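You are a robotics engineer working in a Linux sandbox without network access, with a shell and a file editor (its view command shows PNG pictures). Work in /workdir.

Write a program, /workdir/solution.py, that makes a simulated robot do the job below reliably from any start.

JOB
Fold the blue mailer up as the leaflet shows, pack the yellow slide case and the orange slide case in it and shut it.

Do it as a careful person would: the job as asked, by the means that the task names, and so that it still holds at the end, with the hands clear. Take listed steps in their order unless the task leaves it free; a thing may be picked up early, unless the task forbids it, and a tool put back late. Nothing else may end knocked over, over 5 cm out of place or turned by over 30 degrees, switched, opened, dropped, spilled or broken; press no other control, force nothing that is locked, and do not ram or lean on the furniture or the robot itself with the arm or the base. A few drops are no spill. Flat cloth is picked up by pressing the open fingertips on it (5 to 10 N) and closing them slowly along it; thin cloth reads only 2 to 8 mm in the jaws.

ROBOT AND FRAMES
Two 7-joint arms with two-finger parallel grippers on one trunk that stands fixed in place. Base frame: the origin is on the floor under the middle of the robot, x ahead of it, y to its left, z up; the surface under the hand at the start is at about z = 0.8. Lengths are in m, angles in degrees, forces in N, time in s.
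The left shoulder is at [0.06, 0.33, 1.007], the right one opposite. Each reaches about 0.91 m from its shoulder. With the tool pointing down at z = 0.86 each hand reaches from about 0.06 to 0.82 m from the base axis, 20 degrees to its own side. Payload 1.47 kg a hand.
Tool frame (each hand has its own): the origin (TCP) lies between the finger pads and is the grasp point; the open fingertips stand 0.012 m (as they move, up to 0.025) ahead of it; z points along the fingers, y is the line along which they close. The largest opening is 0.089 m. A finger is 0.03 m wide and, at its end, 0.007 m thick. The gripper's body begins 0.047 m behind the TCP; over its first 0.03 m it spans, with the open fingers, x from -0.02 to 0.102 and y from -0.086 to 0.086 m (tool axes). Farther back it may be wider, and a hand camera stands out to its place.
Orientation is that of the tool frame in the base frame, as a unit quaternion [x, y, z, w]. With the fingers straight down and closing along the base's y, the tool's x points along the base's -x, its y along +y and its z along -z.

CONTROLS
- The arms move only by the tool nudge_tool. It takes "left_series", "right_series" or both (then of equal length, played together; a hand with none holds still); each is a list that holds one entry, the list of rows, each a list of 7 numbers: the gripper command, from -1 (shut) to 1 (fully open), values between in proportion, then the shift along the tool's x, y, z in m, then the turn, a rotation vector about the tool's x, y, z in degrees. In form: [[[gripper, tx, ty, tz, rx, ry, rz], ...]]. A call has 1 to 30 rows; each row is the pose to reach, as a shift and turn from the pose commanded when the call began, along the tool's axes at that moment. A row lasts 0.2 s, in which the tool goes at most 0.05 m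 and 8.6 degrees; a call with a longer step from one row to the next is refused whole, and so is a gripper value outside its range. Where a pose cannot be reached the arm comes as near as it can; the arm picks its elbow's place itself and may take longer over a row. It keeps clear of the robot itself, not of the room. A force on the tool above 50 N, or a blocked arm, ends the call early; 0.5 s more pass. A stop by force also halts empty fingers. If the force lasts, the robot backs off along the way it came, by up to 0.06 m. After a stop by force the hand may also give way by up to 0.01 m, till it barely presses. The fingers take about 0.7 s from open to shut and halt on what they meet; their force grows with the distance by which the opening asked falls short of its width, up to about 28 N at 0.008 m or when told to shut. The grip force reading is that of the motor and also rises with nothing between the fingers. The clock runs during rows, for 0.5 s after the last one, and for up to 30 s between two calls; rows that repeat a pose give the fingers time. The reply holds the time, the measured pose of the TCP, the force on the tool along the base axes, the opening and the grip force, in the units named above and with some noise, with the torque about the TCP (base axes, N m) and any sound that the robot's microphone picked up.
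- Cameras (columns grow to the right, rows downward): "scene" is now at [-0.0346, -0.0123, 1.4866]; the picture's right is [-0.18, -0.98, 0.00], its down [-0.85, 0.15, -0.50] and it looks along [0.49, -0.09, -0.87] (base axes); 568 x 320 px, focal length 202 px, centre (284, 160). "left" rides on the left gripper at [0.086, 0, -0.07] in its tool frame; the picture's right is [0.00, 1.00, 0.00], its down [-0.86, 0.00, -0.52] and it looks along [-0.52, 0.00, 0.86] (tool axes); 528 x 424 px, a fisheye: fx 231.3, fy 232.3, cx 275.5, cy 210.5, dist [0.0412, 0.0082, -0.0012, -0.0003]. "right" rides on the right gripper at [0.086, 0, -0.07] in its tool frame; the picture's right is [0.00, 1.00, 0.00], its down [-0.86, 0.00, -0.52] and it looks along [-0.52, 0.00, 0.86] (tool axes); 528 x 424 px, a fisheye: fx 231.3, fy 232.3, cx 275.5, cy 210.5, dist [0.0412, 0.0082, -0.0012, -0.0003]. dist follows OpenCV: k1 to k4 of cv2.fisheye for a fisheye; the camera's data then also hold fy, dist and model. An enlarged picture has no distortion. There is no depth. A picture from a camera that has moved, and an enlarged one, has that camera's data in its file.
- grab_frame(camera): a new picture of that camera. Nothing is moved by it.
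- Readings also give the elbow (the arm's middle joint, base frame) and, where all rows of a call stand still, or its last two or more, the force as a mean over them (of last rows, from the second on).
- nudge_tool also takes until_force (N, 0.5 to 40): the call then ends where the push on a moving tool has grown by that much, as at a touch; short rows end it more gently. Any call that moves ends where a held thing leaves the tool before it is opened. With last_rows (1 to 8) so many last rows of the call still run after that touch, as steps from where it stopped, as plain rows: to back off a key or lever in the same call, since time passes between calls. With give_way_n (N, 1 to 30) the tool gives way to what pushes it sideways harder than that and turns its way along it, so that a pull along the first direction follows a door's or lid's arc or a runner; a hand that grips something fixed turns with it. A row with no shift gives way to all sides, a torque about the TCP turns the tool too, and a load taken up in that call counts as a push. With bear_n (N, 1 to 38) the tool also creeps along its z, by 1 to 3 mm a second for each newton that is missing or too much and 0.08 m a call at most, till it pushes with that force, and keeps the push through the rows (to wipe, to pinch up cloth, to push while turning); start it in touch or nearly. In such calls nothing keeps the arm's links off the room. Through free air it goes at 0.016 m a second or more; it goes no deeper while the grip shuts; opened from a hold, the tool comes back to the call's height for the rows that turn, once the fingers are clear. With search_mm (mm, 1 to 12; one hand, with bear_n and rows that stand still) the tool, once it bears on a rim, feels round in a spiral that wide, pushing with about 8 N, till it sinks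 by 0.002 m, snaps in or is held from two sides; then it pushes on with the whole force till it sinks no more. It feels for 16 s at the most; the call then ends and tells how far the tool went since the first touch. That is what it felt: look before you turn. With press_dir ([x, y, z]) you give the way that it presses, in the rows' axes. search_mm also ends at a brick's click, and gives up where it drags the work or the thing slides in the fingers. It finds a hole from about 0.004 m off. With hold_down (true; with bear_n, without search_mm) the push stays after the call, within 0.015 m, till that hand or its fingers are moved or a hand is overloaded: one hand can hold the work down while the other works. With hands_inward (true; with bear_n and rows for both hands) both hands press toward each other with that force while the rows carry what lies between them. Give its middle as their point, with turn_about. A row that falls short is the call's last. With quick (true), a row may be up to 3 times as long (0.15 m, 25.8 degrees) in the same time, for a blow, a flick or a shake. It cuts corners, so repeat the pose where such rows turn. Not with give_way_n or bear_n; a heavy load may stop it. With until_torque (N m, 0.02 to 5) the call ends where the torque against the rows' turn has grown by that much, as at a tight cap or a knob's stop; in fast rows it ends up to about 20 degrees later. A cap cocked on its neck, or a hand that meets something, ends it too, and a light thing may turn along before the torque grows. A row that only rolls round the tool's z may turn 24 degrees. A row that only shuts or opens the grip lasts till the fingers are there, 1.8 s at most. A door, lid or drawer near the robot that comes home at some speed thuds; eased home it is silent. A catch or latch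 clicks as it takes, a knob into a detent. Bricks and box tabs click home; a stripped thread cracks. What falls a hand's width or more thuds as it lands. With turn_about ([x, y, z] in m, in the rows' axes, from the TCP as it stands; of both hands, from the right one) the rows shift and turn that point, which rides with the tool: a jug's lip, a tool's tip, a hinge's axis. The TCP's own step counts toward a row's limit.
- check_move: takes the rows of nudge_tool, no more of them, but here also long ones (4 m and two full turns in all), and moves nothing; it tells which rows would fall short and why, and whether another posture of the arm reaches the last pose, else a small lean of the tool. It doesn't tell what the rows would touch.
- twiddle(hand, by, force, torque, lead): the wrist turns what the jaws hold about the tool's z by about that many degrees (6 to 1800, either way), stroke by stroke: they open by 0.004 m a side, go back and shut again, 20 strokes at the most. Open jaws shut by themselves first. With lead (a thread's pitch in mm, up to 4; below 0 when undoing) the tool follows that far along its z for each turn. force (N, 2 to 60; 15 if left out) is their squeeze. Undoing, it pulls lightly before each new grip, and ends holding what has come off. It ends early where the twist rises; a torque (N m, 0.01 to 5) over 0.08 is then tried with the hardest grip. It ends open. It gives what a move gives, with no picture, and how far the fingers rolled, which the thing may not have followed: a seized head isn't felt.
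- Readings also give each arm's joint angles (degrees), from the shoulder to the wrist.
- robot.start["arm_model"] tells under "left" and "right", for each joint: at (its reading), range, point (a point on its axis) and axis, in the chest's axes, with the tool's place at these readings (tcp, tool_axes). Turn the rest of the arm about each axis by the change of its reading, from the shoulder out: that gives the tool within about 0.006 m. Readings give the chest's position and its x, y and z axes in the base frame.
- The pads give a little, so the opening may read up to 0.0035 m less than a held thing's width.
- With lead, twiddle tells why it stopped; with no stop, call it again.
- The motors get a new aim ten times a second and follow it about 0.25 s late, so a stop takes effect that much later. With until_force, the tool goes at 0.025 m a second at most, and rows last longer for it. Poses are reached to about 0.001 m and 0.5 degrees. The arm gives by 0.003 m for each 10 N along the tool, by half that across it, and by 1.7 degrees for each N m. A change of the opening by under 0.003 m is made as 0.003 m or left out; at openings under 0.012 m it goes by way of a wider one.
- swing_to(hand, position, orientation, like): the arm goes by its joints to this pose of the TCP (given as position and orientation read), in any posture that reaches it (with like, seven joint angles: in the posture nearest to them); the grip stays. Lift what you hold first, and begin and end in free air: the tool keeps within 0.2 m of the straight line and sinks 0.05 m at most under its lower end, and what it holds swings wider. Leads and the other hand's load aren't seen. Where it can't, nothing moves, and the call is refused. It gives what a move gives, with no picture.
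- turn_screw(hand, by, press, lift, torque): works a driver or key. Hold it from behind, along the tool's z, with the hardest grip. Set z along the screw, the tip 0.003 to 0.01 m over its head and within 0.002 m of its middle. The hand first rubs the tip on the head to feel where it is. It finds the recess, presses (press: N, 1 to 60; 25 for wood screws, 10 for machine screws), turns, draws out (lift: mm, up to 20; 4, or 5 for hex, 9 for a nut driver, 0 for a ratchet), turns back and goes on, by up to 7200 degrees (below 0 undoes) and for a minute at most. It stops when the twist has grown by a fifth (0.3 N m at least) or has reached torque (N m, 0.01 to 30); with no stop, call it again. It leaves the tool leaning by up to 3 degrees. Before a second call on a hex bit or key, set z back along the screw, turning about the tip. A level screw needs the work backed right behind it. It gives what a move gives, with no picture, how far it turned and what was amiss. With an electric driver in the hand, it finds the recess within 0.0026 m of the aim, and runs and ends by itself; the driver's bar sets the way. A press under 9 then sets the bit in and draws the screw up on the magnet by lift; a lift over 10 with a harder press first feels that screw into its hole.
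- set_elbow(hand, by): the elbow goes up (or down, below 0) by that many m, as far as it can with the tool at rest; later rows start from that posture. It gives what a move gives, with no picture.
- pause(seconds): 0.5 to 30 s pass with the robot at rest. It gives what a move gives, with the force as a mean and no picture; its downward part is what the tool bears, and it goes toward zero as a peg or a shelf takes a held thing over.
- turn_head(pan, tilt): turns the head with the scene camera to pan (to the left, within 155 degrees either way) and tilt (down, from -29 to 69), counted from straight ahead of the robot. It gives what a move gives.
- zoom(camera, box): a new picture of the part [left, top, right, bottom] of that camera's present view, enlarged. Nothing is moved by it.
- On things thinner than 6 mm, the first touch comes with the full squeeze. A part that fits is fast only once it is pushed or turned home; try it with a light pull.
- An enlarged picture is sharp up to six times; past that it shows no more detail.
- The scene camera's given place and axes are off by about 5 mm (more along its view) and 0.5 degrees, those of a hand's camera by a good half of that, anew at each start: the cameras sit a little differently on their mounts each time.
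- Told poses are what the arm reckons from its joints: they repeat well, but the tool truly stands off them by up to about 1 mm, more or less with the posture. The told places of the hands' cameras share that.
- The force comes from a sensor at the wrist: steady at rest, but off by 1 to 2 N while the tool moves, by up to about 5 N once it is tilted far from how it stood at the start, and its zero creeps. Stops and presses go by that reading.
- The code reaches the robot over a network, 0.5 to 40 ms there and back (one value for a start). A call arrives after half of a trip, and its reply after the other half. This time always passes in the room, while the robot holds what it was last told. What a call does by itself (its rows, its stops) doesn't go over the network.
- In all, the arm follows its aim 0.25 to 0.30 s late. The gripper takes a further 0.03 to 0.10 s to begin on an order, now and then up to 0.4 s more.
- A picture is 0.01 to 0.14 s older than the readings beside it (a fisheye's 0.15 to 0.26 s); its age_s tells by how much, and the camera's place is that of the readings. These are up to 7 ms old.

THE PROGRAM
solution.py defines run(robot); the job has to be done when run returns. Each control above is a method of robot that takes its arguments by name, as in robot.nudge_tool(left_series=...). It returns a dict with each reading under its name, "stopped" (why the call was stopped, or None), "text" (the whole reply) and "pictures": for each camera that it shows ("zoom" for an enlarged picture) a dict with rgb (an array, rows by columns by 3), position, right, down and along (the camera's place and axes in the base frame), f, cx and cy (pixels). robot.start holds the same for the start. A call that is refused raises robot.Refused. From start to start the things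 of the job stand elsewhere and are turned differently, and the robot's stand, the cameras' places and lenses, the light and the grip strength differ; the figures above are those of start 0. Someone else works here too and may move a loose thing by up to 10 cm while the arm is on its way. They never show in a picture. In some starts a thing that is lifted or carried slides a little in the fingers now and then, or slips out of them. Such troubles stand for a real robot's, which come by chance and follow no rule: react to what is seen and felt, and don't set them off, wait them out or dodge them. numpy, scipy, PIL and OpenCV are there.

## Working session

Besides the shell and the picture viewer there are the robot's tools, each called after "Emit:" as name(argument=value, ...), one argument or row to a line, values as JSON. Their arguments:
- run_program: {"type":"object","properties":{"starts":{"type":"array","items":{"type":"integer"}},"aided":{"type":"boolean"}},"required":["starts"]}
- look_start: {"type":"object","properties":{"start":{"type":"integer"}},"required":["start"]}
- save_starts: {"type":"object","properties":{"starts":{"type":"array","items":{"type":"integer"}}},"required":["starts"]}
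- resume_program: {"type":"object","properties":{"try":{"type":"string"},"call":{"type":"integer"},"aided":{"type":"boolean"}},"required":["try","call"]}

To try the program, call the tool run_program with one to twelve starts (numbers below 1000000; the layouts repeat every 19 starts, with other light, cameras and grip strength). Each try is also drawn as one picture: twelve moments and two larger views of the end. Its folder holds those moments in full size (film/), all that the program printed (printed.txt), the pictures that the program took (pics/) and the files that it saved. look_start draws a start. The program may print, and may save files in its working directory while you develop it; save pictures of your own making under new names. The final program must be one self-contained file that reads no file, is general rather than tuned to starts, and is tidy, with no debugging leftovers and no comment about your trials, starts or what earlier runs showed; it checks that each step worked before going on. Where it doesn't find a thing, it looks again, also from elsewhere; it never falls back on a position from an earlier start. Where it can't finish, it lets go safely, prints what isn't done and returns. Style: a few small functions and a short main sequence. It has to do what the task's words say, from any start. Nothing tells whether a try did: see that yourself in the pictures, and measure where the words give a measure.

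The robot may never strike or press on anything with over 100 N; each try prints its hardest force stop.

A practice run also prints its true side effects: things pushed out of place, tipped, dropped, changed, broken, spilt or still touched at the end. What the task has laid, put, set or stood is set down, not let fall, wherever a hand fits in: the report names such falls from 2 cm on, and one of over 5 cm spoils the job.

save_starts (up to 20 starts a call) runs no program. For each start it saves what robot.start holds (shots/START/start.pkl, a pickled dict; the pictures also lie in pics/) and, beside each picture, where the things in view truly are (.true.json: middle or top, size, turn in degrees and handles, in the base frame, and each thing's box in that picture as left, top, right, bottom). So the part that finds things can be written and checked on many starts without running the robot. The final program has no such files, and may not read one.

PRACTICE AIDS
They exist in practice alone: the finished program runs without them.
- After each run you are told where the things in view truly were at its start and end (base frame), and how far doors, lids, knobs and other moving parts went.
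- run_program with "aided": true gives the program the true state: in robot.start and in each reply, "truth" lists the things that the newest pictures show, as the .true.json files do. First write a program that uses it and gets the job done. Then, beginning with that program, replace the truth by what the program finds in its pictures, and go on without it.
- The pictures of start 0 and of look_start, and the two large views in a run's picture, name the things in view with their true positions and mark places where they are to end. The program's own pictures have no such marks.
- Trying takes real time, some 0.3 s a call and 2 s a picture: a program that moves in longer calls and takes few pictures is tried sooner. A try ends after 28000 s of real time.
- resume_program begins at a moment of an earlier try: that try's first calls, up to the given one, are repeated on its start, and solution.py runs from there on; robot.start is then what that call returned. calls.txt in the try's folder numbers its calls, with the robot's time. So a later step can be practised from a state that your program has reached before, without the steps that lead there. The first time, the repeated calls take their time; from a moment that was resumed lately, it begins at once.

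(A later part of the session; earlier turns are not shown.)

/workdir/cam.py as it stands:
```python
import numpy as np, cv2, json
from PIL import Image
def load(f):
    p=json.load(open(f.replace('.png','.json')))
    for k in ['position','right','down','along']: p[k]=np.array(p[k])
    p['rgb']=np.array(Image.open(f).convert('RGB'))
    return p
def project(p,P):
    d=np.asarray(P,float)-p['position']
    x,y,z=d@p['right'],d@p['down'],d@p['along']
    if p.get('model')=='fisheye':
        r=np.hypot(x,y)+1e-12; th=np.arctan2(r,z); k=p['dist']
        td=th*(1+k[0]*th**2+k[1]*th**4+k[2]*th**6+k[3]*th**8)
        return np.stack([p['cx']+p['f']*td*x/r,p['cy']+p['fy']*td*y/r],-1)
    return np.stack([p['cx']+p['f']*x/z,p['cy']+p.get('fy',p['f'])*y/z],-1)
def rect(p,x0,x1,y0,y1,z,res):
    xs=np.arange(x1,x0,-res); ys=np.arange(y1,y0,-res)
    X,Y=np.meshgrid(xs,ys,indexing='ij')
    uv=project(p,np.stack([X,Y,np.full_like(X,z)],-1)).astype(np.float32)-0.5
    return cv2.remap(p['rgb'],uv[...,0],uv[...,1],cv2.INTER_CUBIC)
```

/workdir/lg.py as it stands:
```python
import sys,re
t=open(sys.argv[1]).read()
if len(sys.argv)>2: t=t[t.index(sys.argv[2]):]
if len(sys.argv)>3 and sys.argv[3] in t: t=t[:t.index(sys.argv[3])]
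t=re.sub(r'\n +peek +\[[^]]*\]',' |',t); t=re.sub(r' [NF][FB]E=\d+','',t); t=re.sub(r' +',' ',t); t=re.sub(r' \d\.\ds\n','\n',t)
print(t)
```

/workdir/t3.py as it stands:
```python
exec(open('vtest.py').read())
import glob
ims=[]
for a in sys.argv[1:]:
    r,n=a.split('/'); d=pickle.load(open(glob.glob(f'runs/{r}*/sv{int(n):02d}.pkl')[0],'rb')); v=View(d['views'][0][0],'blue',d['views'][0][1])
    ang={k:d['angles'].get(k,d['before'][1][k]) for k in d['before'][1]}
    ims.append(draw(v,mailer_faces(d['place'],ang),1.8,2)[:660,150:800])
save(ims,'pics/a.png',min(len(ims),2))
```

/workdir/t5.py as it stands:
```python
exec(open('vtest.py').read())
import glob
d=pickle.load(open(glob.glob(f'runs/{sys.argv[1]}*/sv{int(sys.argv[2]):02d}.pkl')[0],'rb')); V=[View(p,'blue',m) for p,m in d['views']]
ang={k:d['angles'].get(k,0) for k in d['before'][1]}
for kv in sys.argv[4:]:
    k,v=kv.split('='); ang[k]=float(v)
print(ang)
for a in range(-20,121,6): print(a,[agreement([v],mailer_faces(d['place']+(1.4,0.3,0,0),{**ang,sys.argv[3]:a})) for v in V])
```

```bash
cd /workdir && for r in 033_start6 033_start2 033_start8; do echo "#### $r"; python lg.py runs/$r/log.txt "roll and lock" "== fold the wings" | cut -c1-200; done; echo; cat runs/036_start6/log.txt | cut -c1-200 | head -40
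```

```text
#### 033_start6
roll and lock the front wall 184.7
 191.7 pry r e=0.8,0.9,3.5 F=-1.5,-1.1,6.2 g=45.6/2 
 193.3 pry r e=1.5,-2.8,0.7 F=-0.1,-6.7,5.4 g=46.8/4 
 194.8 pry r e=1.5,-5.6,0.3 F=-3.0,-12.5,7.4 g=48.8/7 
 195.6 pry r e=1.6,-6.7,0.3 F=-3.1,-12.9,7.8 g=48.8/7 
 196.3 pry r e=1.7,-7.4,0.2 F=-3.6,-14.4,8.1 g=49.1/8 
 198.3 pry r e=1.9,-7.2,0.3 F=-2.4,-15.1,7.9 g=49.1/8 
 200.6 pry r e=0.4,0.3,-0.7 F=0.1,0.3,-0.4 g=45.2/0 
 205.8 raise_front r e=0.9,-1.0,0.0 F=0.7,-1.4,0.6 g=45.6/1 | FRW=64 WT=9 IW=18
 207.8 raise_front r e=0.6,-0.8,-0.5 F=0.1,0.2,-0.3 g=45.2/0 | FRW=29 WT=1 IW=10
 sv10 t=213 [157] [ 0.4 -0.6 0.2] FRW=29/29 IW=12/10
 222.8 raise_front r e=0.7,0.1,-0.2 F=-0.5,-0.7,-0.3 g=0.0/17 | FRW=87 WT=2
 226.6 crease_top r e=1.4,3.2,8.0 F=-1.1,0.6,9.4 g=0.0/17 | NS=81 FRW=92 WT=36 IW=23
 227.6 settle r e=2.0,3.9,9.3 F=0.0,1.8,10.3 g=0.0/17 
 228.6 settle r e=2.6,4.2,10.4 F=0.8,1.9,10.8 g=0.0/17 
 229.6 settle r e=3.6,2.5,9.7 F=2.0,0.9,10.8 g=0.0/14 
 230.3 settle r e=5.1,1.7,9.5 F=3.1,0.0,10.0 g=0.0/15 
 231.1 settle r e=6.3,1.5,9.2 F=4.4,-0.1,10.3 g=0.0/16 
 237.2 crease_top r e=-0.1,-0.0,0.3 F=-1.0,-0.5,1.2 g=0.0/17 | FS=86 NS=87 FRW=87 WT=58 IW=13
 239.6 lock_front r e=0.7,-0.3,0.2 F=0.3,0.3,1.2 g=44.9/0 | FRW=81 WT=61
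 242.6 lock_front r e=0.7,0.7,5.3 F=-0.6,-0.6,8.3 g=25.7/2 | FS=90 NS=90 FRW=91 WT=98 IW=30
 244.4 lock_front r e=0.3,1.6,3.1 F=0.2,1.7,4.4 g=25.4/1 | IW=42
 247.5 lock_front r e=-0.0,2.0,2.1 F=0.9,3.7,1.7 g=21.5/5 | FRW=90 IW=57
 249.0 lock_front r e=0.1,2.6,1.0 F=2.0,6.3,-0.5 g=20.3/12 | FRW=89 WT=97 IW=61
 250.1 lock_front r e=-0.3,2.1,0.8 F=2.0,5.5,-0.9 g=17.9/16 | FS=90 WT=94 IW=66
 251.1 lock_front r e=-0.3,2.0,0.9 F=1.8,5.0,-0.3 g=17.9/16 | 
 252.3 lock_front r e=-0.1,2.0,5.3 F=0.0,1.0,6.3 g=17.2/15 | NS=90
 253.3 lock_front r e=-0.1,2.0,7.0 F=-1.3,-0.3,9.7 g=16.8/14 | 
 254.7 lock_front r e=0.0,1.9,7.9 F=-2.1,-1.4,11.2 g=16.8/9 | 
 256.7 lock_front r e=-0.0,-0.2,0.6 F=-2.6,-0.1,0.3 g=25.0/3 | WT=91 IW=57
 257.7 lock_front r e=0.1,0.2,0.5 F=0.0,2.9,0.8 g=21.5/6 | WT=95 IW=64
 258.7 lock_front r e=0.1,2.2,-0.3 F=1.3,5.5,0.3 g=21.1/12 | WT=93 IW=66
 260.2 lock_front r e=-0.2,1.0,-0.1 F=1.4,3.3,0.0 g=16.8/15 | FS=89 WT=82 IW=84
 261.2 lock_front r e=-0.2,1.6,0.2 F=-0.2,3.3,-0.1 g=15.2/20 | FRW=90 WT=74 IW=95
 263.0 lock_front r e=-0.1,0.7,4.2 F=-2.7,0.0,5.9 g=12.5/12 | WT=69 IW=106
 264.0 lock_front r e=-0.1,0.8,5.9 F=-2.7,-2.4,9.4 g=12.1/6 | 
 266.0 lock_front r e=-0.3,1.0,0.8 F=-1.3,2.3,1.5 g=16.4/8 | NS=88 FRW=89 WT=76 IW=94
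 267.4 lock_front r e=0.4,-0.4,-0.3 F=0.1,-1.2,-1.4 g=25.0/2 | WT=73 IW=78
 268.4 lock_front r e=0.1,-0.1,-0.1 F=0.4,-0.4,0.2 g=20.3/3 | WT=76 IW=87
 269.4 lock_front r e=0.1,0.8,-0.6 F=1.3,0.8,0.2 g=17.5/6 | WT=75 IW=95
 270.4 lock_front r e=0.0,0.1,-0.8 F=1.5,-0.7,-0.3 g=12.1/7 | FRW=90 WT=69 IW=110
 271.4 lock_front r e=-0.1,-0.0,-0.6 F=0.8,-2.4,-0.3 g=11.3/12 | IW=110
 272.7 lock_front r e=-0.1,0.2,3.4 F=-0.8,-2.5,3.7 g=10.9/11 | 
 274.2 lock_front r e=-0.5,0.1,-0.3 F=-2.2,-2.0,0.0 g=11.3/3 | WT=71 IW=108
 275.9 lock_front r e=-0.1,-0.3,-0.4 F=-0.3,-1.2,-0.4 g=12.5/1 | WT=75 IW=104
 277.3 lock_front r e=-0.1,-0.2,-0.3 F=0.0,-1.6,-0.7 g=24.6/1 | 
 278.3 lock_front r e=-0.3,0.3,0.2 F=-0.8,-0.9,0.0 g=19.5/0 | WT=77 IW=102
 279.3 lock_front r e=-0.0,0.2,-0.0 F=0.5,-1.0,-0.4 g=14.0/1 | 
 280.4 lock_front r e=0.1,-0.1,-0.5 F=1.0,-0.6,0.1 g=11.7/4 | 
 281.6 lock_front r e=0.1,0.1,-0.4 F=0.8,-2.0,-0.1 g=11.3/11 | IW=104
 282.8 lock_front r e=0.1,0.3,3.6 F=-1.0,-4.1,5.5 g=10.9/10 | WT=76
 283.8 lock_front r e=-0.1,0.6,4.5 F=-0.8,-3.7,5.5 g=10.9/4 | WT=78 IW=101
 285.9 lock_front r e=-0.6,0.0,0.5 F=-0.9,-1.5,-0.1 g=12.1/1 | 
 287.1 lock_front r e=-0.2,-0.1,0.1 F=0.0,0.5,-0.3 g=30.0/0 | 
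 sv11 t=292 [159] [-0. -0.4 -0.2] FRW=112/90 WT=16/78 IW=43/101/90

#### 033_start2
roll and lock the front wall 216.8
 223.9 pry r e=0.0,0.3,3.3 F=-3.9,-1.5,7.7 g=45.2/1 
 225.5 pry r e=0.6,-3.0,0.9 F=-0.9,-6.3,5.5 g=46.0/3 
 226.4 pry r e=0.9,-6.4,0.8 F=-2.9,-11.3,6.3 g=47.3/6 
 227.2 pry r e=1.2,-7.9,0.6 F=-3.9,-13.3,7.4 g=47.5/8 
 229.1 pry r e=1.5,-8.0,0.5 F=-2.9,-13.3,6.2 g=47.5/7 
 232.0 pry r e=0.4,-0.5,-0.1 F=0.1,0.1,0.4 g=44.7/0 
 237.2 raise_front r e=-0.3,0.0,0.3 F=0.2,-2.1,0.8 g=45.2/1 | FRW=64 WT=11 IW=18
 239.2 raise_front r e=0.6,0.2,0.3 F=-0.2,-0.3,0.2 g=44.7/0 | FRW=29 WT=3 IW=9
 sv11 t=244 [166] [-0.3 -0.2 0.5] FRW=29/29 IW=13/9
 254.9 raise_front r e=-0.1,0.1,0.4 F=0.3,-0.9,1.2 g=0.0/23 | FRW=86 WT=4
 258.7 crease_top r e=1.1,2.3,8.0 F=0.0,-0.2,10.2 g=0.0/23 | FRW=92 WT=35 IW=22
 259.7 settle r e=1.5,3.1,8.3 F=0.5,1.4,10.8 g=0.0/23 
 260.7 settle r e=2.3,3.8,10.3 F=1.2,1.3,12.3 g=0.0/23 
 261.6 settle r e=3.3,2.6,9.3 F=2.7,0.2,11.2 g=0.0/22 
 262.4 settle r e=4.3,1.6,8.9 F=3.8,-0.2,10.7 g=0.0/22 
 263.1 settle r e=5.3,0.6,8.5 F=5.3,-0.8,9.5 g=0.0/22 
 269.0 crease_top r e=-0.4,-0.3,-0.1 F=-0.4,-1.5,1.3 g=0.0/23 | FS=86 NS=86 FRW=88 WT=59 IW=12
 271.4 lock_front r e=-0.1,-0.1,-0.3 F=0.0,-0.6,1.5 g=44.7/0 | FRW=81 WT=63
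 274.4 lock_front r e=0.6,0.7,4.7 F=-1.0,-0.7,8.5 g=25.5/2 | FS=90 NS=90 FRW=91 WT=98 IW=32
 278.2 lock_front r e=-0.4,1.0,1.9 F=-0.6,0.2,3.6 g=25.3/2 | WT=97 IW=47
 279.2 lock_front r e=0.1,1.9,2.0 F=-0.2,2.2,3.0 g=21.3/7 | IW=58
 280.7 lock_front r e=0.1,3.2,1.2 F=1.5,4.4,1.7 g=20.8/15 | FRW=89 IW=61
 282.2 lock_front r e=-0.2,2.0,0.9 F=0.1,2.4,3.0 g=16.0/17 | FS=89 NS=89 WT=79 IW=86
 283.2 lock_front r e=-0.2,2.0,1.1 F=0.0,2.1,3.1 g=15.2/28 | FRW=91 WT=75 IW=92
 285.0 lock_front r e=0.0,1.0,5.5 F=-3.4,-1.7,9.9 g=12.0/17 | WT=69 IW=106
 286.0 lock_front r e=0.2,1.1,5.8 F=-3.5,-1.3,10.5 g=12.0/7 |
 287.9 lock_front r e=0.4,1.3,0.6 F=1.2,3.2,0.8 g=15.5/9 | FRW=89 WT=74 IW=96
 290.1 lock_front r e=0.1,-0.1,-0.6 F=-0.8,-1.6,-1.4 g=24.5/2 | FRW=90 WT=72 IW=79
 291.1 lock_front r e=0.2,0.3,0.4 F=1.1,-0.6,0.1 g=20.0/2 | WT=75 IW=89
 292.9 lock_front r e=0.4,0.8,0.1 F=-0.8,1.4,-1.2 g=16.8/7 | WT=73 IW=99
 293.9 lock_front r e=0.5,-0.2,0.1 F=-1.6,0.3,-3.5 g=11.2/8 | WT=69 IW=111
 295.1 lock_front r e=0.5,-0.0,0.3 F=1.2,0.7,-2.7 g=10.7/15 | WT=67 IW=112
 296.9 lock_front r e=0.6,0.1,3.7 F=-1.1,-1.5,3.3 g=10.5/16 | 
 297.9 lock_front r e=0.9,0.2,4.7 F=-1.5,-1.8,4.8 g=10.5/4 | WT=74 IW=106
 300.6 lock_front r e=0.7,0.1,0.7 F=0.1,-0.9,0.9 g=12.0/0 | WT=75 IW=104
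 302.0 lock_front r e=0.3,-0.1,0.2 F=0.4,-0.5,0.0 g=24.0/0 | 
 303.0 lock_front r e=0.6,0.4,0.8 F=0.4,-1.1,1.5 g=19.2/1 | WT=76 IW=102
 304.0 lock_front r e=0.1,0.1,-0.0 F=1.0,-1.4,-0.1 g=14.5/1 | 
 305.0 lock_front r e=0.1,0.3,-0.7 F=2.1,-1.1,0.1 g=11.5/6 | IW=105
 307.0 lock_front r e=0.3,0.4,-0.1 F=-1.8,-0.2,0.2 g=11.2/15 | WT=74 IW=106
 308.7 lock_front r e=0.5,0.3,3.4 F=-3.3,-1.5,1.7 g=10.7/16 | WT=72 IW=108
 309.8 lock_front r e=1.0,0.4,4.7 F=-3.7,-2.3,3.8 g=10.5/4 | WT=76 IW=105
 312.9 lock_front r e=0.2,0.2,0.5 F=-0.3,-1.4,0.6 g=12.5/1 | IW=102
 314.3 lock_front r e=-0.0,-0.0,0.3 F=0.3,-1.6,-0.5 g=23.5/1 | WT=76
 315.3 lock_front r e=0.1,0.1,0.7 F=-0.5,-1.0,1.6 g=19.2/0 | 
 316.3 lock_front r e=0.1,0.1,-0.0 F=0.9,-1.5,0.2 g=14.5/1 | IW=102
 317.5 lock_front r e=0.0,0.3,-0.4 F=-0.9,-0.8,-0.2 g=11.5/6 | IW=104
 318.7 lock_front r e=0.1,0.2,-0.2 F=-1.7,-0.4,0.2 g=11.2/15 | WT=76
 320.4 lock_front r e=0.2,0.2,3.6 F=-2.8,-1.7,5.1 g=10.7/16 | WT=73 IW=107
 321.4 lock_front r e=0.4,0.6,4.6 F=-2.8,-2.1,5.6 g=10.5/4 | WT=77 IW=103
 323.8 lock_front r e=0.9,0.4,0.0 F=0.7,-1.2,0.1 g=12.5/1 | IW=101
 325.0 lock_front r e=0.2,0.5,0.7 F=0.0,0.0,-0.1 g=30.5/0 | 
 sv12 t=330 [136] [-0.8 0.3 -0.3] FRW=57/90 WT=7/78 IW=14/101/90/90

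#### 033_start8
roll and lock the front wall 202.8
 209.7 pry r e=-0.2,0.3,3.5 F=-2.9,-1.8,7.2 g=45.3/2 
 211.3 pry r e=0.2,-3.6,0.7 F=-0.6,-8.3,5.4 g=46.5/5 
 212.3 pry r e=0.5,-6.6,0.5 F=-1.7,-13.9,7.8 g=47.6/8 
 214.3 pry r e=0.6,-6.1,0.6 F=-1.9,-13.7,8.0 g=47.6/7 
 216.5 pry r e=-1.1,0.1,0.3 F=-0.3,0.2,0.1 g=44.9/0 
 221.7 raise_front r e=-0.6,-0.1,0.4 F=0.2,-2.3,1.5 g=45.3/1 | FRW=62 WT=12 IW=22
 223.9 raise_front r e=-0.7,0.1,0.2 F=0.0,-0.3,-0.3 g=44.9/0 | FRW=28 WT=3 IW=11
 sv13 t=229 [160] [ 1.4 1.1 -0.8] FRW=28/28 IW=16/11
 239.1 raise_front r e=-0.4,0.3,0.4 F=-0.1,-1.1,-0.8 g=0.0/23 | FRW=87
 243.0 crease_top r e=0.5,3.1,5.8 F=-0.6,1.1,8.3 g=0.0/22 | FRW=90 WT=46 IW=26
 244.1 settle r e=0.5,3.3,6.6 F=-0.3,1.6,9.8 g=0.0/23 
 245.0 settle r e=0.8,3.4,6.3 F=0.2,0.8,9.7 g=0.0/22 
 250.9 crease_top r e=-0.6,0.3,0.6 F=0.9,-0.7,0.8 g=0.0/23 | FS=86 NS=86 FRW=87 WT=56 IW=15
 253.4 lock_front r e=-1.0,0.5,0.8 F=0.1,0.3,1.4 g=45.5/1 | FRW=78 WT=62 IW=16
 256.5 lock_front r e=-0.4,-0.1,4.5 F=-2.2,-3.6,10.2 g=26.0/4 | FS=90 NS=90 FRW=91 WT=98 IW=32
 257.7 lock_front r e=-1.3,0.6,1.3 F=-2.2,0.7,2.4 g=24.8/2 | WT=97 IW=46
 258.8 lock_front r e=-0.6,1.0,1.7 F=-1.9,0.0,4.3 g=20.7/4 | IW=56
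 259.8 lock_front r e=-0.6,2.4,0.9 F=-0.7,4.2,1.5 g=20.0/17 | IW=59
 260.9 lock_front r e=-0.8,1.3,0.7 F=-1.7,2.3,0.9 g=16.1/19 | FS=89 NS=89 WT=81 IW=82
 262.0 lock_front r e=-0.7,1.4,0.8 F=-1.9,2.1,0.8 g=16.1/19 | 
 263.8 lock_front r e=-0.7,0.7,4.9 F=-2.0,-2.0,9.0 g=14.0/28 | WT=75 IW=93
 264.8 lock_front r e=-0.7,0.8,6.7 F=-1.4,-2.5,11.2 g=13.6/12 | 
 266.3 lock_front r e=-0.1,1.2,5.0 F=-0.4,-1.6,9.2 g=14.0/6 | IW=94
 267.8 lock_front r e=-0.5,0.4,-1.1 F=-0.4,-1.9,-2.8 g=24.8/2 | FS=88 IW=74
 268.8 lock_front r e=-0.2,0.0,-0.7 F=0.6,-1.2,0.0 g=19.6/4 | WT=78 IW=86
 270.7 lock_front r e=-0.3,1.1,-0.7 F=-0.2,1.7,-0.2 g=17.3/9 | WT=74 IW=94
 272.4 lock_front r e=-0.2,-0.6,-0.2 F=-1.1,-3.0,-2.1 g=10.8/14 | WT=72 IW=108 BW=1
 273.4 lock_front r e=0.0,-0.3,0.4 F=-1.3,-3.1,-1.9 g=10.3/16 | 
 274.7 lock_front r e=0.0,-0.5,2.4 F=-2.2,-5.6,2.0 g=9.9/16 | WT=71 IW=110
 276.3 lock_front r e=0.0,-0.5,1.1 F=-1.0,-3.4,2.0 g=10.3/4 | WT=74 IW=105
 278.4 lock_front r e=0.2,0.6,1.3 F=0.0,-1.6,1.3 g=13.1/1 | FRW=90 WT=76 IW=103
 279.8 lock_front r e=0.3,0.2,0.6 F=-0.3,-2.0,-1.6 g=24.4/1 | 
 280.9 lock_front r e=0.4,0.2,0.9 F=0.7,-1.1,-0.1 g=19.6/1 | WT=78 IW=101
 281.9 lock_front r e=0.7,0.6,0.8 F=0.1,-2.0,-1.1 g=14.0/1 | 
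 283.0 lock_front r e=0.5,-0.5,0.2 F=1.8,-2.5,0.0 g=10.8/6 | IW=102
 284.2 lock_front r e=0.5,-0.5,0.3 F=-0.5,-5.3,-0.2 g=10.8/16 | WT=77 IW=104
 285.5 lock_front r e=0.5,-0.3,4.3 F=0.5,-6.8,6.8 g=10.3/15 | WT=75 IW=105
 287.1 lock_front r e=-0.4,-0.4,1.7 F=-0.9,-6.1,3.1 g=9.9/28 | WT=76 IW=104
 288.8 lock_front r e=-0.2,0.5,1.0 F=0.8,-1.6,-0.2 g=12.0/1 | WT=77 IW=102
 290.2 lock_front r e=0.2,0.4,1.0 F=0.2,-1.9,-1.2 g=23.9/2 | 
 291.3 lock_front r e=-0.0,0.7,1.4 F=-0.1,-1.2,-0.5 g=19.6/1 | IW=101
 292.3 lock_front r e=-0.0,0.8,0.7 F=1.1,-1.2,-0.4 g=13.6/1 | WT=78
 293.4 lock_front r e=0.0,-0.2,0.6 F=-0.4,-4.6,0.1 g=10.8/9 | WT=77 IW=103
 294.4 lock_front r e=0.0,-0.1,0.7 F=-0.3,-5.2,0.3 g=10.8/15 | 
 295.7 lock_front r e=0.1,0.1,4.7 F=-0.7,-6.8,6.0 g=10.3/14 | WT=76 IW=104
 297.6 lock_front r e=0.2,0.4,1.3 F=-0.4,-3.5,1.9 g=10.8/3 | WT=78 IW=101
 299.6 lock_front r e=0.3,1.0,1.2 F=1.4,-1.6,-0.2 g=12.4/1 | 
 301.7 lock_front r e=0.1,2.3,0.4 F=0.4,0.4,-0.1 g=30.4/0 | IW=100
 305.4 travel r e=-0.4,-1.5,-2.0 F=0.3,0.4,-0.1 g=0.0/22 
 sv14 t=306 [155] [ 0.9 0.5 -0.5] FRW=111/90 WT=-15/79 IW=80/100/90/90


== lock 237.2 [ 15 -10 -26 154  42  49 -42] [64 25 -9 96  5 59 54]
    239.6 lock_front r e=0.5,-0.1,0.9 F=0.4,0.4,1.4 g=44.9/1 
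      peek  [379. 220.   0.] FS=86 NS=87 FBE=85 NBE=86 FFE=88 NFE=88 FRW=78 WT=64 IW=14
    242.6 lock_front r e=1.3,1.0,5.0 F=-1.2,-0.8,8.1 g=26.5/2 
      peek  [379. 220.   0.] FS=90 NS=90 FFE=93 FRW=91 WT=98 IW=30
    244.2 lock_front r e=0.5,1.4,2.1 F=0.2,1.5,3.3 g=32.8/0 
      peek  [379. 220.   0.] FFE=92 IW=50
    245.4 lock_front r e=0.6,1.7,1.6 F=0.5,3.4,2.9 g=28.5/3 
      peek  [379. 219.   0.] FFE=91 IW=58
    247.2 lock_front r e=0.1,2.1,0.2 F=2.0,5.2,-1.1 g=26.9/12 
      peek  [379. 219.   0.] FFE=90 FRW=89 WT=95 IW=64
    248.2 lock_front r e=0.0,1.8,-0.4 F=0.9,4.5,-1.3 g=19.5/10 
      peek  [379. 219.   0.] FS=88 NS=88 FRW=90 WT=73 IW=98
    249.2 lock_front r e=0.4,-0.3,-0.8 F=-1.5,0.4,-2.3 g=14.0/14 
      peek  [379. 219.   0.] WT=69 IW=111
    250.4 lock_front r e=0.7,0.2,2.8 F=-2.8,-1.3,3.4 g=14.0/3 
      peek  [379. 219.   0.] WT=76 IW=104
    252.2 lock_front r e=1.0,-0.5,-0.3 F=0.0,-0.1,-0.1 g=16.8/2 
      peek  [379. 219.   0.] WT=78 IW=101
    253.2 lock_front r e=0.3,-0.4,-0.3 F=-1.0,-0.9,0.2 g=19.5/1 
      peek  [379. 219.   0.] 
    255.2 lock_front r e=0.3,-0.3,0.1 F=-0.2,0.2,0.0 g=29.6/0 
      peek  [379. 219.   0.] 
    256.4 lock_front r e=0.1,-0.3,0.2 F=-0.7,0.4,-0.1 g=0.0/17 
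      peek  [379. 219.   0.] 
    TEXT nudge_tool heard: click, click
    258.2 lock_front r e=0.4,0.1,2.6 F=-1.0,-0.5,4.0 g=0.0/17 
      peek  [379. 219.   0.] WT=81 IW=98
    259.4 lock_front r e=0.4,1.0,5.1 F=-2.8,-1.4,7.5 g=0.0/17 
      peek  [379. 219.   0.] FFE=91
    260.7 lock_front r e=0.4,1.1,7.9 F=-4.3,-3.4,12.2 g=0.0/17 
      peek  [379. 219.   0.] 
    261.9 lock_front r e=0.6,1.2,10.7 F=-4.3,-4.7,16.0 g=0.0/17 
      peek  [379. 219.   0.] FRW=91 WT=83 IW=96
    263.1 lock_front r e=0.7,-0.5,0.3 F=-0.3,0.5,-0.5 g=0.0/17 
      peek  [379. 219.   0.] FFE=90 FRW=89
   sv1 t=266 [187] [-4.5 -1.  -0.1] FRW=90/89 0.7s
all done 265.7
```

```bash
cd /workdir && for r in 037_start13 037_start19 037_start4; do echo "#### $r"; python lg.py runs/$r/log.txt "roll and lock" | cut -c1-200 | head -n 24; done; for r in 037_start27 037_start37; do echo "#### $r"; python lg.py runs/$r/log.txt "fold the sides" | cut -c1-160 | head -n 45; done
```

```text
#### 037_start13
roll and lock the front wall 218.2 [ 19 0 -3 145 61 40 -34] [ 55 8 -13 110 2 62 131]
 225.6 pry r e=1.1,-0.2,3.1 F=-1.6,-0.8,6.0 g=45.5/1 
 227.1 pry r e=1.8,-4.4,0.8 F=-1.6,-8.1,6.7 g=47.3/4 
 228.0 pry r e=2.1,-7.3,0.7 F=-1.0,-12.7,5.9 g=48.1/7 
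 229.3 pry r e=2.2,-7.9,0.6 F=-2.0,-14.2,6.3 g=48.4/8 
 231.2 pry r e=2.1,-7.8,1.1 F=-1.9,-13.7,7.2 g=48.4/8 
 233.3 pry r e=0.5,-0.5,-0.7 F=-0.2,-0.1,-0.1 g=45.2/0 
 238.4 raise_front r e=0.8,-1.1,0.4 F=-0.1,-2.0,1.2 g=45.5/1 
 240.4 raise_front r e=0.8,-0.7,-0.5 F=-0.3,0.1,-0.5 g=45.2/0 
 sv11 t=245 [112] [0.7 1. 0.2] FRW=28/29 IW=14/11
 255.9 crease_top r e=0.5,-1.2,0.1 F=0.0,-0.9,-0.4 g=0.0/20 | FRW=87 WT=2
 265.0 crease_top r e=1.7,2.9,7.4 F=0.1,0.7,10.3 g=0.0/18 | FS=87 NS=87 FRW=85 WT=79 IW=20
 266.4 crease_top r e=0.5,-0.6,0.2 F=0.0,-0.5,1.7 g=0.0/20 | WT=60 IW=15
 268.8 roll_front r e=1.2,-0.8,1.8 F=-0.5,-1.1,3.6 g=46.0/0 
 272.2 roll_front r e=1.7,7.2,10.2 F=-0.5,7.3,13.5 g=29.1/6 
 274.2 roll_front r e=0.9,0.1,3.0 F=0.7,-0.7,6.1 g=37.7/4 
 275.9 roll_front r e=1.1,1.8,3.5 F=1.0,2.6,4.9 g=33.5/11 
 277.0 roll_front r e=0.8,1.5,2.2 F=1.2,1.5,3.8 g=33.5/10 
 277.9 roll_front r e=0.5,1.0,1.5 F=1.5,0.9,2.8 g=33.5/10 
 278.8 roll_front r e=0.5,0.5,0.6 F=-0.1,1.4,2.7 g=33.5/10 
 280.9 roll_front r e=0.6,0.0,2.2 F=-2.0,-0.6,4.9 g=37.7/2 
 282.0 roll_front r e=1.0,0.9,2.4 F=-0.9,1.0,4.5 g=34.1/4 
 283.1 roll_front r e=1.1,0.4,1.4 F=-0.5,1.3,3.5 g=34.1/12 
 284.0 roll_front r e=1.1,-0.6,0.5 F=0.1,0.7,2.2 g=34.1/12 
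#### 037_start19
roll and lock the front wall 224.7 [ 60 -14 -26 160 67 25 -26] [ 32 -12 15 132 4 59 135]
 232.1 pry r e=-0.3,0.5,3.2 F=-2.1,-1.2,7.5 g=45.6/1 
 233.7 pry r e=0.1,-3.8,0.9 F=0.7,-10.6,5.3 g=47.3/5 
 235.0 pry r e=0.0,-5.2,0.9 F=2.5,-14.8,6.4 g=48.3/8 
 237.0 pry r e=-0.9,-4.4,0.7 F=-0.8,-12.3,7.2 g=48.1/7 
 239.0 pry r e=-0.7,-0.5,-0.1 F=0.3,0.1,0.0 g=45.1/0 
 244.2 raise_front r e=-0.5,-0.1,0.3 F=0.1,-1.1,1.0 g=45.6/0 
 246.2 raise_front r e=-1.1,-0.2,0.1 F=-0.1,0.7,0.0 g=45.1/0 
 sv11 t=251 [112] [ 1.5 1.8 -0.2] FRW=27/28 IW=15/11
 261.9 crease_top r e=-0.6,-0.2,-0.2 F=-0.2,-1.4,-0.5 g=0.0/23 | FRW=88
 271.2 crease_top r e=-0.2,3.1,6.7 F=-1.2,-1.3,10.4 g=0.0/22 | FS=88 NS=88 FRW=85 WT=83 IW=20
 272.7 crease_top r e=-0.7,-0.3,-0.2 F=0.0,-2.6,1.4 g=0.0/22 | WT=63 IW=15
 275.2 roll_front r e=-0.1,-0.6,1.3 F=-0.7,-1.4,3.0 g=45.1/0 
 281.4 roll_front r e=0.6,7.3,11.7 F=-5.4,5.4,21.1 g=27.3/6 
 283.6 roll_front r e=1.1,14.3,13.0 F=-3.8,15.4,20.6 g=34.0/6 
 287.5 roll_front r e=1.6,5.9,3.2 F=0.5,8.3,7.4 g=28.3/0 
 288.7 roll_front r e=1.2,7.4,2.0 F=2.0,12.9,2.1 g=27.3/20 
 289.7 roll_front r e=0.4,8.1,2.2 F=0.7,13.8,2.0 g=27.3/20 
 290.7 roll_front r e=0.3,7.6,1.4 F=0.6,12.6,1.6 g=27.3/20 
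 292.2 roll_front r e=0.4,1.8,1.2 F=-1.1,1.7,6.4 g=34.4/1 
 293.9 roll_front r e=0.3,4.8,1.6 F=0.7,6.6,5.0 g=27.9/0 
 295.1 roll_front r e=0.2,6.2,1.1 F=0.3,11.0,2.2 g=27.9/20 
 296.1 roll_front r e=-0.2,7.1,1.7 F=0.2,11.4,2.3 g=27.9/20 
 297.1 roll_front r e=-0.7,6.2,1.2 F=0.2,10.4,1.8 g=27.9/19 
#### 037_start4
roll and lock the front wall 190.3 [ 24 -12 -25 156 46 44 -38] [ 57 16 -2 99 0 64 145]
 198.0 pry r e=-0.5,-0.5,3.6 F=-1.1,-0.7,6.1 g=45.2/1 
 199.6 pry r e=0.3,-4.8,0.8 F=0.2,-7.7,5.0 g=46.7/4 
 200.5 pry r e=0.3,-7.7,0.6 F=-1.2,-12.7,6.9 g=47.6/7 
 201.3 pry r e=0.3,-8.6,0.5 F=-0.9,-13.4,5.7 g=47.6/7 
 203.8 pry r e=0.4,-6.8,2.1 F=-1.9,-13.3,8.6 g=47.9/8 
 205.9 pry r e=-0.9,-0.5,-0.0 F=0.0,0.0,0.1 g=45.2/0 
 211.1 raise_front r e=-1.1,-1.1,0.4 F=1.3,-2.1,1.8 g=45.6/1 
 213.0 raise_front r e=-0.9,-0.8,0.8 F=0.6,0.5,0.0 g=45.2/0 
 sv10 t=218 [93] [-0.2 2.1 -0.3] FRW=26/27 IW=16/12
 229.5 crease_top r e=-0.3,-1.1,-0.3 F=-0.5,-1.6,0.3 g=0.0/22 | FRW=87
 238.6 crease_top r e=0.4,3.4,8.4 F=-1.6,0.5,10.2 g=0.0/22 | FS=86 NS=86 WT=73 IW=24
 240.0 crease_top r e=-0.2,-0.4,0.4 F=1.2,-1.3,0.6 g=0.0/23 | WT=56 IW=17
 242.4 roll_front r e=-0.6,-0.8,1.5 F=-0.7,-1.5,2.8 g=46.1/0 
 245.3 roll_front r e=-0.3,6.3,9.2 F=-0.3,5.2,11.0 g=28.1/5 
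 246.9 roll_front r e=-0.4,-0.1,3.5 F=-0.9,-2.8,6.5 g=37.6/4 
 248.6 roll_front r e=-0.4,2.2,2.6 F=1.8,1.4,3.8 g=34.0/6 
 249.8 roll_front r e=-0.3,1.9,1.5 F=1.0,0.5,3.3 g=34.3/16 
 250.7 roll_front r e=-0.5,0.7,0.6 F=1.1,0.4,2.6 g=34.8/15 
 251.7 roll_front r e=-0.6,-0.0,-0.1 F=0.3,0.3,2.2 g=34.8/15 
 253.2 roll_front r e=-0.3,0.2,1.4 F=-0.2,-0.4,4.2 g=37.2/1 
 254.9 roll_front r e=-0.5,0.2,1.4 F=-0.7,-1.1,4.4 g=34.8/16 
 256.1 roll_front r e=-0.5,0.2,0.0 F=0.0,-0.2,1.6 g=35.2/15 
 257.0 roll_front r e=-0.6,-0.5,0.2 F=-1.0,-0.3,1.0 g=35.5/15 
#### 037_start27
fold the sides up 48.6 [ -2 -28 12 146 6 62 95] [ 47 3 1 116 0 61 138]
 sv5 t=54 [120] [ 0.2 -0.9 -0.1]
 58.4 press r e=-0.3,0.1,2.7 F=-0.9,-1.1,5.0 g=0.0/23 
 59.6 press r e=0.4,0.3,10.4 F=-4.5,-4.1,17.2 g=0.0/23 
 60.8 press r e=2.2,1.4,16.6 F=-6.7,-5.7,27.6 g=0.0/22 
 61.8 press r e=4.8,3.1,18.4 F=-2.7,-3.1,28.2 g=0.0/22 
 62.6 press r e=5.9,3.9,20.0 F=-2.0,-1.7,30.3 g=0.0/23 
 sv6 t=63 [120] [-0.8 -0.6 -0.1]
 67.6 pry l e=0.2,-0.4,3.0 F=-2.2,1.4,8.3 g=46.0/2 
 69.2 pry l e=-3.1,-0.1,1.1 F=-8.8,-1.1,5.2 g=47.1/5 
 70.7 pry l e=-5.1,0.1,0.6 F=-15.5,-0.1,8.8 g=48.5/9 
 72.7 pry l e=-6.1,1.9,-2.5 F=-13.3,2.2,2.9 g=48.1/7 
 74.5 pry l e=-0.5,0.6,0.6 F=0.0,-0.2,0.1 g=45.2/0 
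 78.3 fold l e=-0.8,-0.6,3.9 F=-6.1,0.4,7.3 g=46.4/3 
 79.3 settle l e=-1.4,-1.3,3.6 F=-7.4,0.3,7.7 g=46.7/3 
 93.6 fold l e=-0.4,0.7,0.2 F=0.1,-0.1,-0.1 g=45.2/0 
 sv7 t=97 [119] [-0.8 -1.3 0.5] NS=-29/85/-9/-9
 101.8 pry l e=0.6,-0.4,3.5 F=-0.7,2.0,6.4 g=47.7/1 
 103.4 pry l e=-0.3,0.3,1.0 F=-1.0,0.6,0.5 g=46.0/0 
 104.4 pry l e=-0.5,0.7,0.8 F=-3.2,0.4,2.3 g=46.0/2 
 105.4 pry l e=-0.5,0.3,0.7 F=-2.8,1.6,1.9 g=46.0/2 
 107.4 pry l e=0.0,0.6,0.1 F=-0.3,0.0,-2.6 g=45.6/0 
 109.3 pry l e=0.7,-0.4,1.8 F=1.0,0.2,-0.1 g=45.6/1 
 110.5 pry l e=1.6,-0.8,4.8 F=1.0,1.4,6.2 g=46.4/2 
 112.1 pry l e=0.0,0.6,-0.0 F=-0.5,0.4,-2.1 g=45.6/0 
 113.1 pry l e=0.3,0.0,0.3 F=0.1,0.1,-3.0 g=45.6/0 
 114.1 pry l e=0.3,-0.6,0.5 F=-0.1,0.3,-2.7 g=45.6/0 
 116.1 pry l e=0.2,0.7,-0.4 F=-0.3,0.1,-2.7 g=45.6/0 
 118.1 pry l e=0.6,0.1,1.1 F=0.8,0.2,0.0 g=45.6/1 
 sv8 t=121 [142] [-0.9 -1.2 0.5] NS=8/53/-6
 126.5 pry l e=2.4,-1.3,4.6 F=0.5,0.7,8.0 g=45.6/2 
 128.1 pry l e=0.4,0.8,0.1 F=-0.8,0.3,0.2 g=45.2/1 
 129.1 pry l e=-0.0,0.2,0.4 F=-0.4,0.7,-0.2 g=44.8/0 
 130.1 pry l e=-0.2,0.4,0.8 F=-0.9,0.6,-0.1 g=44.8/0 
 132.1 pry l e=0.7,0.4,-0.0 F=-1.0,0.3,-0.5 g=45.2/0 
 134.1 pry l e=0.7,0.4,1.3 F=1.0,1.6,2.7 g=45.2/1 
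 135.2 pry l e=2.2,-1.4,4.5 F=0.9,2.3,8.9 g=45.6/3 
 136.8 pry l e=0.3,0.6,0.1 F=-0.5,0.7,0.1 g=45.2/0 
 137.8 pry l e=1.0,-0.1,0.5 F=-0.8,0.8,-0.3 g=44.8/0 
 138.8 pry l e=1.0,0.7,0.6 F=-0.8,0.8,-0.4 g=44.8/0 
 140.8 pry l e=0.6,0.2,0.5 F=-0.5,0.4,-0.3 g=44.8/0 
 142.8 pry l e=0.9,-0.4,1.7 F=0.9,-0.3,2.0 g=45.2/1 
 sv9 t=146 [135] [-0.3 -1.3 0.5] NS=8/53/-6
 151.2 pry l e=2.6,-1.3,4.8 F=0.8,1.0,7.4 g=46.0/2 
 152.8 pry l e=0.7,1.0,0.1 F=-0.4,0.0,-0.3 g=45.6/0 
#### 037_start37
fold the sides up 27.7 [ -1 -6 -8 127 -1 59 81] [ 40 20 3 94 -1 66 133]
 sv2 t=33 [132] [1.3 2.4 0.1]
 37.3 press r e=-0.4,0.2,2.6 F=-1.7,-1.4,5.0 g=0.0/17 
 38.5 press r e=0.2,0.6,10.2 F=-4.8,-5.2,16.2 g=0.0/17 
 39.6 press r e=2.0,2.1,16.8 F=-5.3,-5.5,25.5 g=0.0/17 
 40.5 press r e=4.1,3.6,19.5 F=-1.9,-1.3,27.7 g=0.0/18 
 41.3 press r e=4.8,3.9,21.3 F=-0.9,-0.2,28.6 g=0.0/17 
 sv3 t=41 [130] [1.5 2.7 0.1]
 46.3 pry l e=-0.1,-0.2,3.4 F=-1.4,1.2,6.4 g=45.6/1 
 47.8 pry l e=-4.1,-0.5,0.4 F=-11.0,-0.7,6.7 g=47.3/7 
 48.5 pry l e=-5.9,-0.5,0.3 F=-13.0,-2.2,5.8 g=47.5/7 
 50.5 pry l e=-0.3,-0.3,0.3 F=0.5,-0.3,-0.3 g=44.9/0 
 52.2 pry l e=-0.4,-0.2,0.8 F=0.6,-0.3,-0.4 g=44.9/0 
 53.4 pry l e=0.3,-0.4,3.1 F=-1.3,1.2,6.4 g=45.6/2 
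 54.9 pry l e=-2.2,-0.5,1.1 F=-5.1,-0.1,4.4 g=46.0/3 
 55.9 pry l e=-4.9,-0.5,0.7 F=-11.6,-0.2,7.9 g=47.3/7 
 57.1 pry l e=-6.2,-0.4,0.2 F=-13.0,-1.4,7.5 g=48.0/8 
 59.0 pry l e=0.0,0.6,-0.2 F=0.5,-0.3,-0.3 g=45.1/0 
 60.8 pry l e=-0.4,-0.0,0.5 F=0.5,-1.0,-0.1 g=45.1/0 
 sv4 t=64 [131] [1.5 2.3 0.3] NS=4/5
 69.0 pry l e=0.5,-0.4,3.1 F=-1.1,1.7,7.0 g=45.1/1 
 70.6 pry l e=-4.1,-0.4,0.8 F=-9.0,0.3,6.4 g=46.8/5 
 72.0 pry l e=-6.3,-0.4,0.1 F=-14.0,0.3,7.3 g=48.0/8 
 73.9 pry l e=-5.8,0.7,-1.3 F=-11.9,1.1,3.8 g=47.5/7 
 75.7 pry l e=0.2,-0.1,0.2 F=0.4,-0.5,0.0 g=44.9/0 
 79.4 fold l e=-0.7,-0.8,4.3 F=-7.3,2.5,9.3 g=46.0/3 
 80.4 settle l e=-2.1,-1.2,3.2 F=-9.7,1.8,9.7 g=46.8/5 
 81.1 settle l e=-1.2,-1.9,4.2 F=-7.8,-0.2,9.2 g=46.0/4 
 81.9 settle l e=-1.2,-2.6,3.9 F=-7.6,-0.8,8.7 g=46.4/4 
 96.2 fold l e=-0.2,-0.3,0.5 F=0.1,-0.1,0.1 g=44.9/0 
 sv5 t=99 [105] [1.2 2.1 0.3] NS=88/87/-13/-13
 104.1 pry l e=0.6,-0.2,2.6 F=-0.1,0.1,3.2 g=45.1/0 
 105.7 pry l e=3.3,-0.0,2.1 F=7.5,-0.8,0.3 g=46.4/3 
 106.6 pry l e=3.9,1.0,2.1 F=9.7,0.2,-0.2 g=46.8/5 
 107.5 pry l e=5.3,1.7,3.1 F=11.8,0.6,0.2 g=47.3/6 
 108.3 pry l e=6.6,1.7,3.4 F=13.1,0.9,-0.1 g=47.5/6 
 110.2 pry l e=5.7,1.9,4.6 F=11.8,1.2,2.9 g=47.3/6 
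 112.2 pry l e=-0.2,0.6,0.2 F=-0.1,-0.3,0.0 g=45.1/0 
 115.9 fold l e=-0.5,-0.6,0.8 F=0.1,-0.3,-0.5 g=45.1/0 
 130.2 fold l e=0.2,-0.3,0.8 F=0.6,0.2,-0.2 g=45.1/0 
 sv6 t=133 [114] [ 0.8 1.7 -0.4]/-13/-13 FS=15/14
 138.3 pry l e=0.1,-0.3,2.9 F=-1.0,0.9,4.4 g=45.1/0 
 139.8 pry l e=2.0,-0.0,1.5 F=6.3,-0.2,1.1 g=46.0/3 
 140.8 pry l e=4.8,0.0,3.9 F=10.2,-0.2,1.8 g=46.8/5 
 141.5 pry l e=6.2,-0.1,4.9 F=13.4,-0.3,2.8 g=47.5/7 
```

```bash
cd /workdir && cat vtest.py && python t5.py 037_start27 7 'near side' | tr '\n' ' ' && python t5.py 037_start27 8 'near side' | tr '\n' ' ' && python t3.py 037_start27/7 037_start27/8
```

```text
import sys,json,pickle,cv2
exec(open('core.py').read()); exec(open('vision.py').read())
from cam import load
def loadp(f):
    p=load(f)
    if p.get('dist') is None: p.pop('dist',None)
    return p
def draw(view,faces,scale=2,reach=3):
    im=cv2.resize(view.picture['rgb'],None,fx=scale,fy=scale,interpolation=cv2.INTER_CUBIC)
    for pts,c in ((outline(view,faces)[1],(255,0,0)),(edges(view,faces,reach)[1],(0,255,0))):
        for q in pts: cv2.circle(im,tuple(int(v) for v in ((q+0.5)*scale-0.5)*16),16,c,-1,cv2.LINE_AA,4)
    return im
def save(ims,f,cols=2):
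    from PIL import Image
    h=max(i.shape[0] for i in ims); w=max(i.shape[1] for i in ims)
    W=np.zeros((h*((len(ims)+cols-1)//cols),w*cols,3),np.uint8)
    for k,i in enumerate(ims): W[k//cols*h:k//cols*h+i.shape[0],k%cols*w:k%cols*w+i.shape[1]]=i
    Image.fromarray(W).save(f)
{'front wall': 0.0, 'wall top': -0.0, 'inner wall': -0.0, 'back wall': 0.0, 'lid': -0.0, 'tuck': 0, 'near side': 85.4, 'near back ear': -8.6, 'near front ear': -8.6, 'near wing': 0, 'far side': 0.0, 'far back ear': 0.0, 'far front ear': 0.0, 'far wing': 0} -20 [73] -14 [69] -8 [67] -2 [68] 4 [71] 10 [73] 16 [75] 22 [68] 28 [68] 34 [68] 40 [68] 46 [70] 52 [70] 58 [71] 64 [57] 70 [56] 76 [58] 82 [81] 88 [60] 94 [55] 100 [60] 106 [68] 112 [53] 118 [68] {'front wall': 0.1, 'wall top': -0.0, 'inner wall': -0.0, 'back wall': 0.0, 'lid': -0.0, 'tuck': 0, 'near side': 52.7, 'near back ear': -6.2, 'near front ear': -5.5, 'near wing': 0, 'far side': 0.0, 'far back ear': 0.0, 'far front ear': 0.0, 'far wing': 0} -20 [60] -14 [63] -8 [63] -2 [65] 4 [68] 10 [81] 16 [93] 22 [90] 28 [87] 34 [87] 40 [91] 46 [91] 52 [84] 58 [70] 64 [64] 70 [63] 76 [62] 82 [60] 88 [60] 94 [58] 100 [57] 106 [55] 112 [60] 118 [66] 
```

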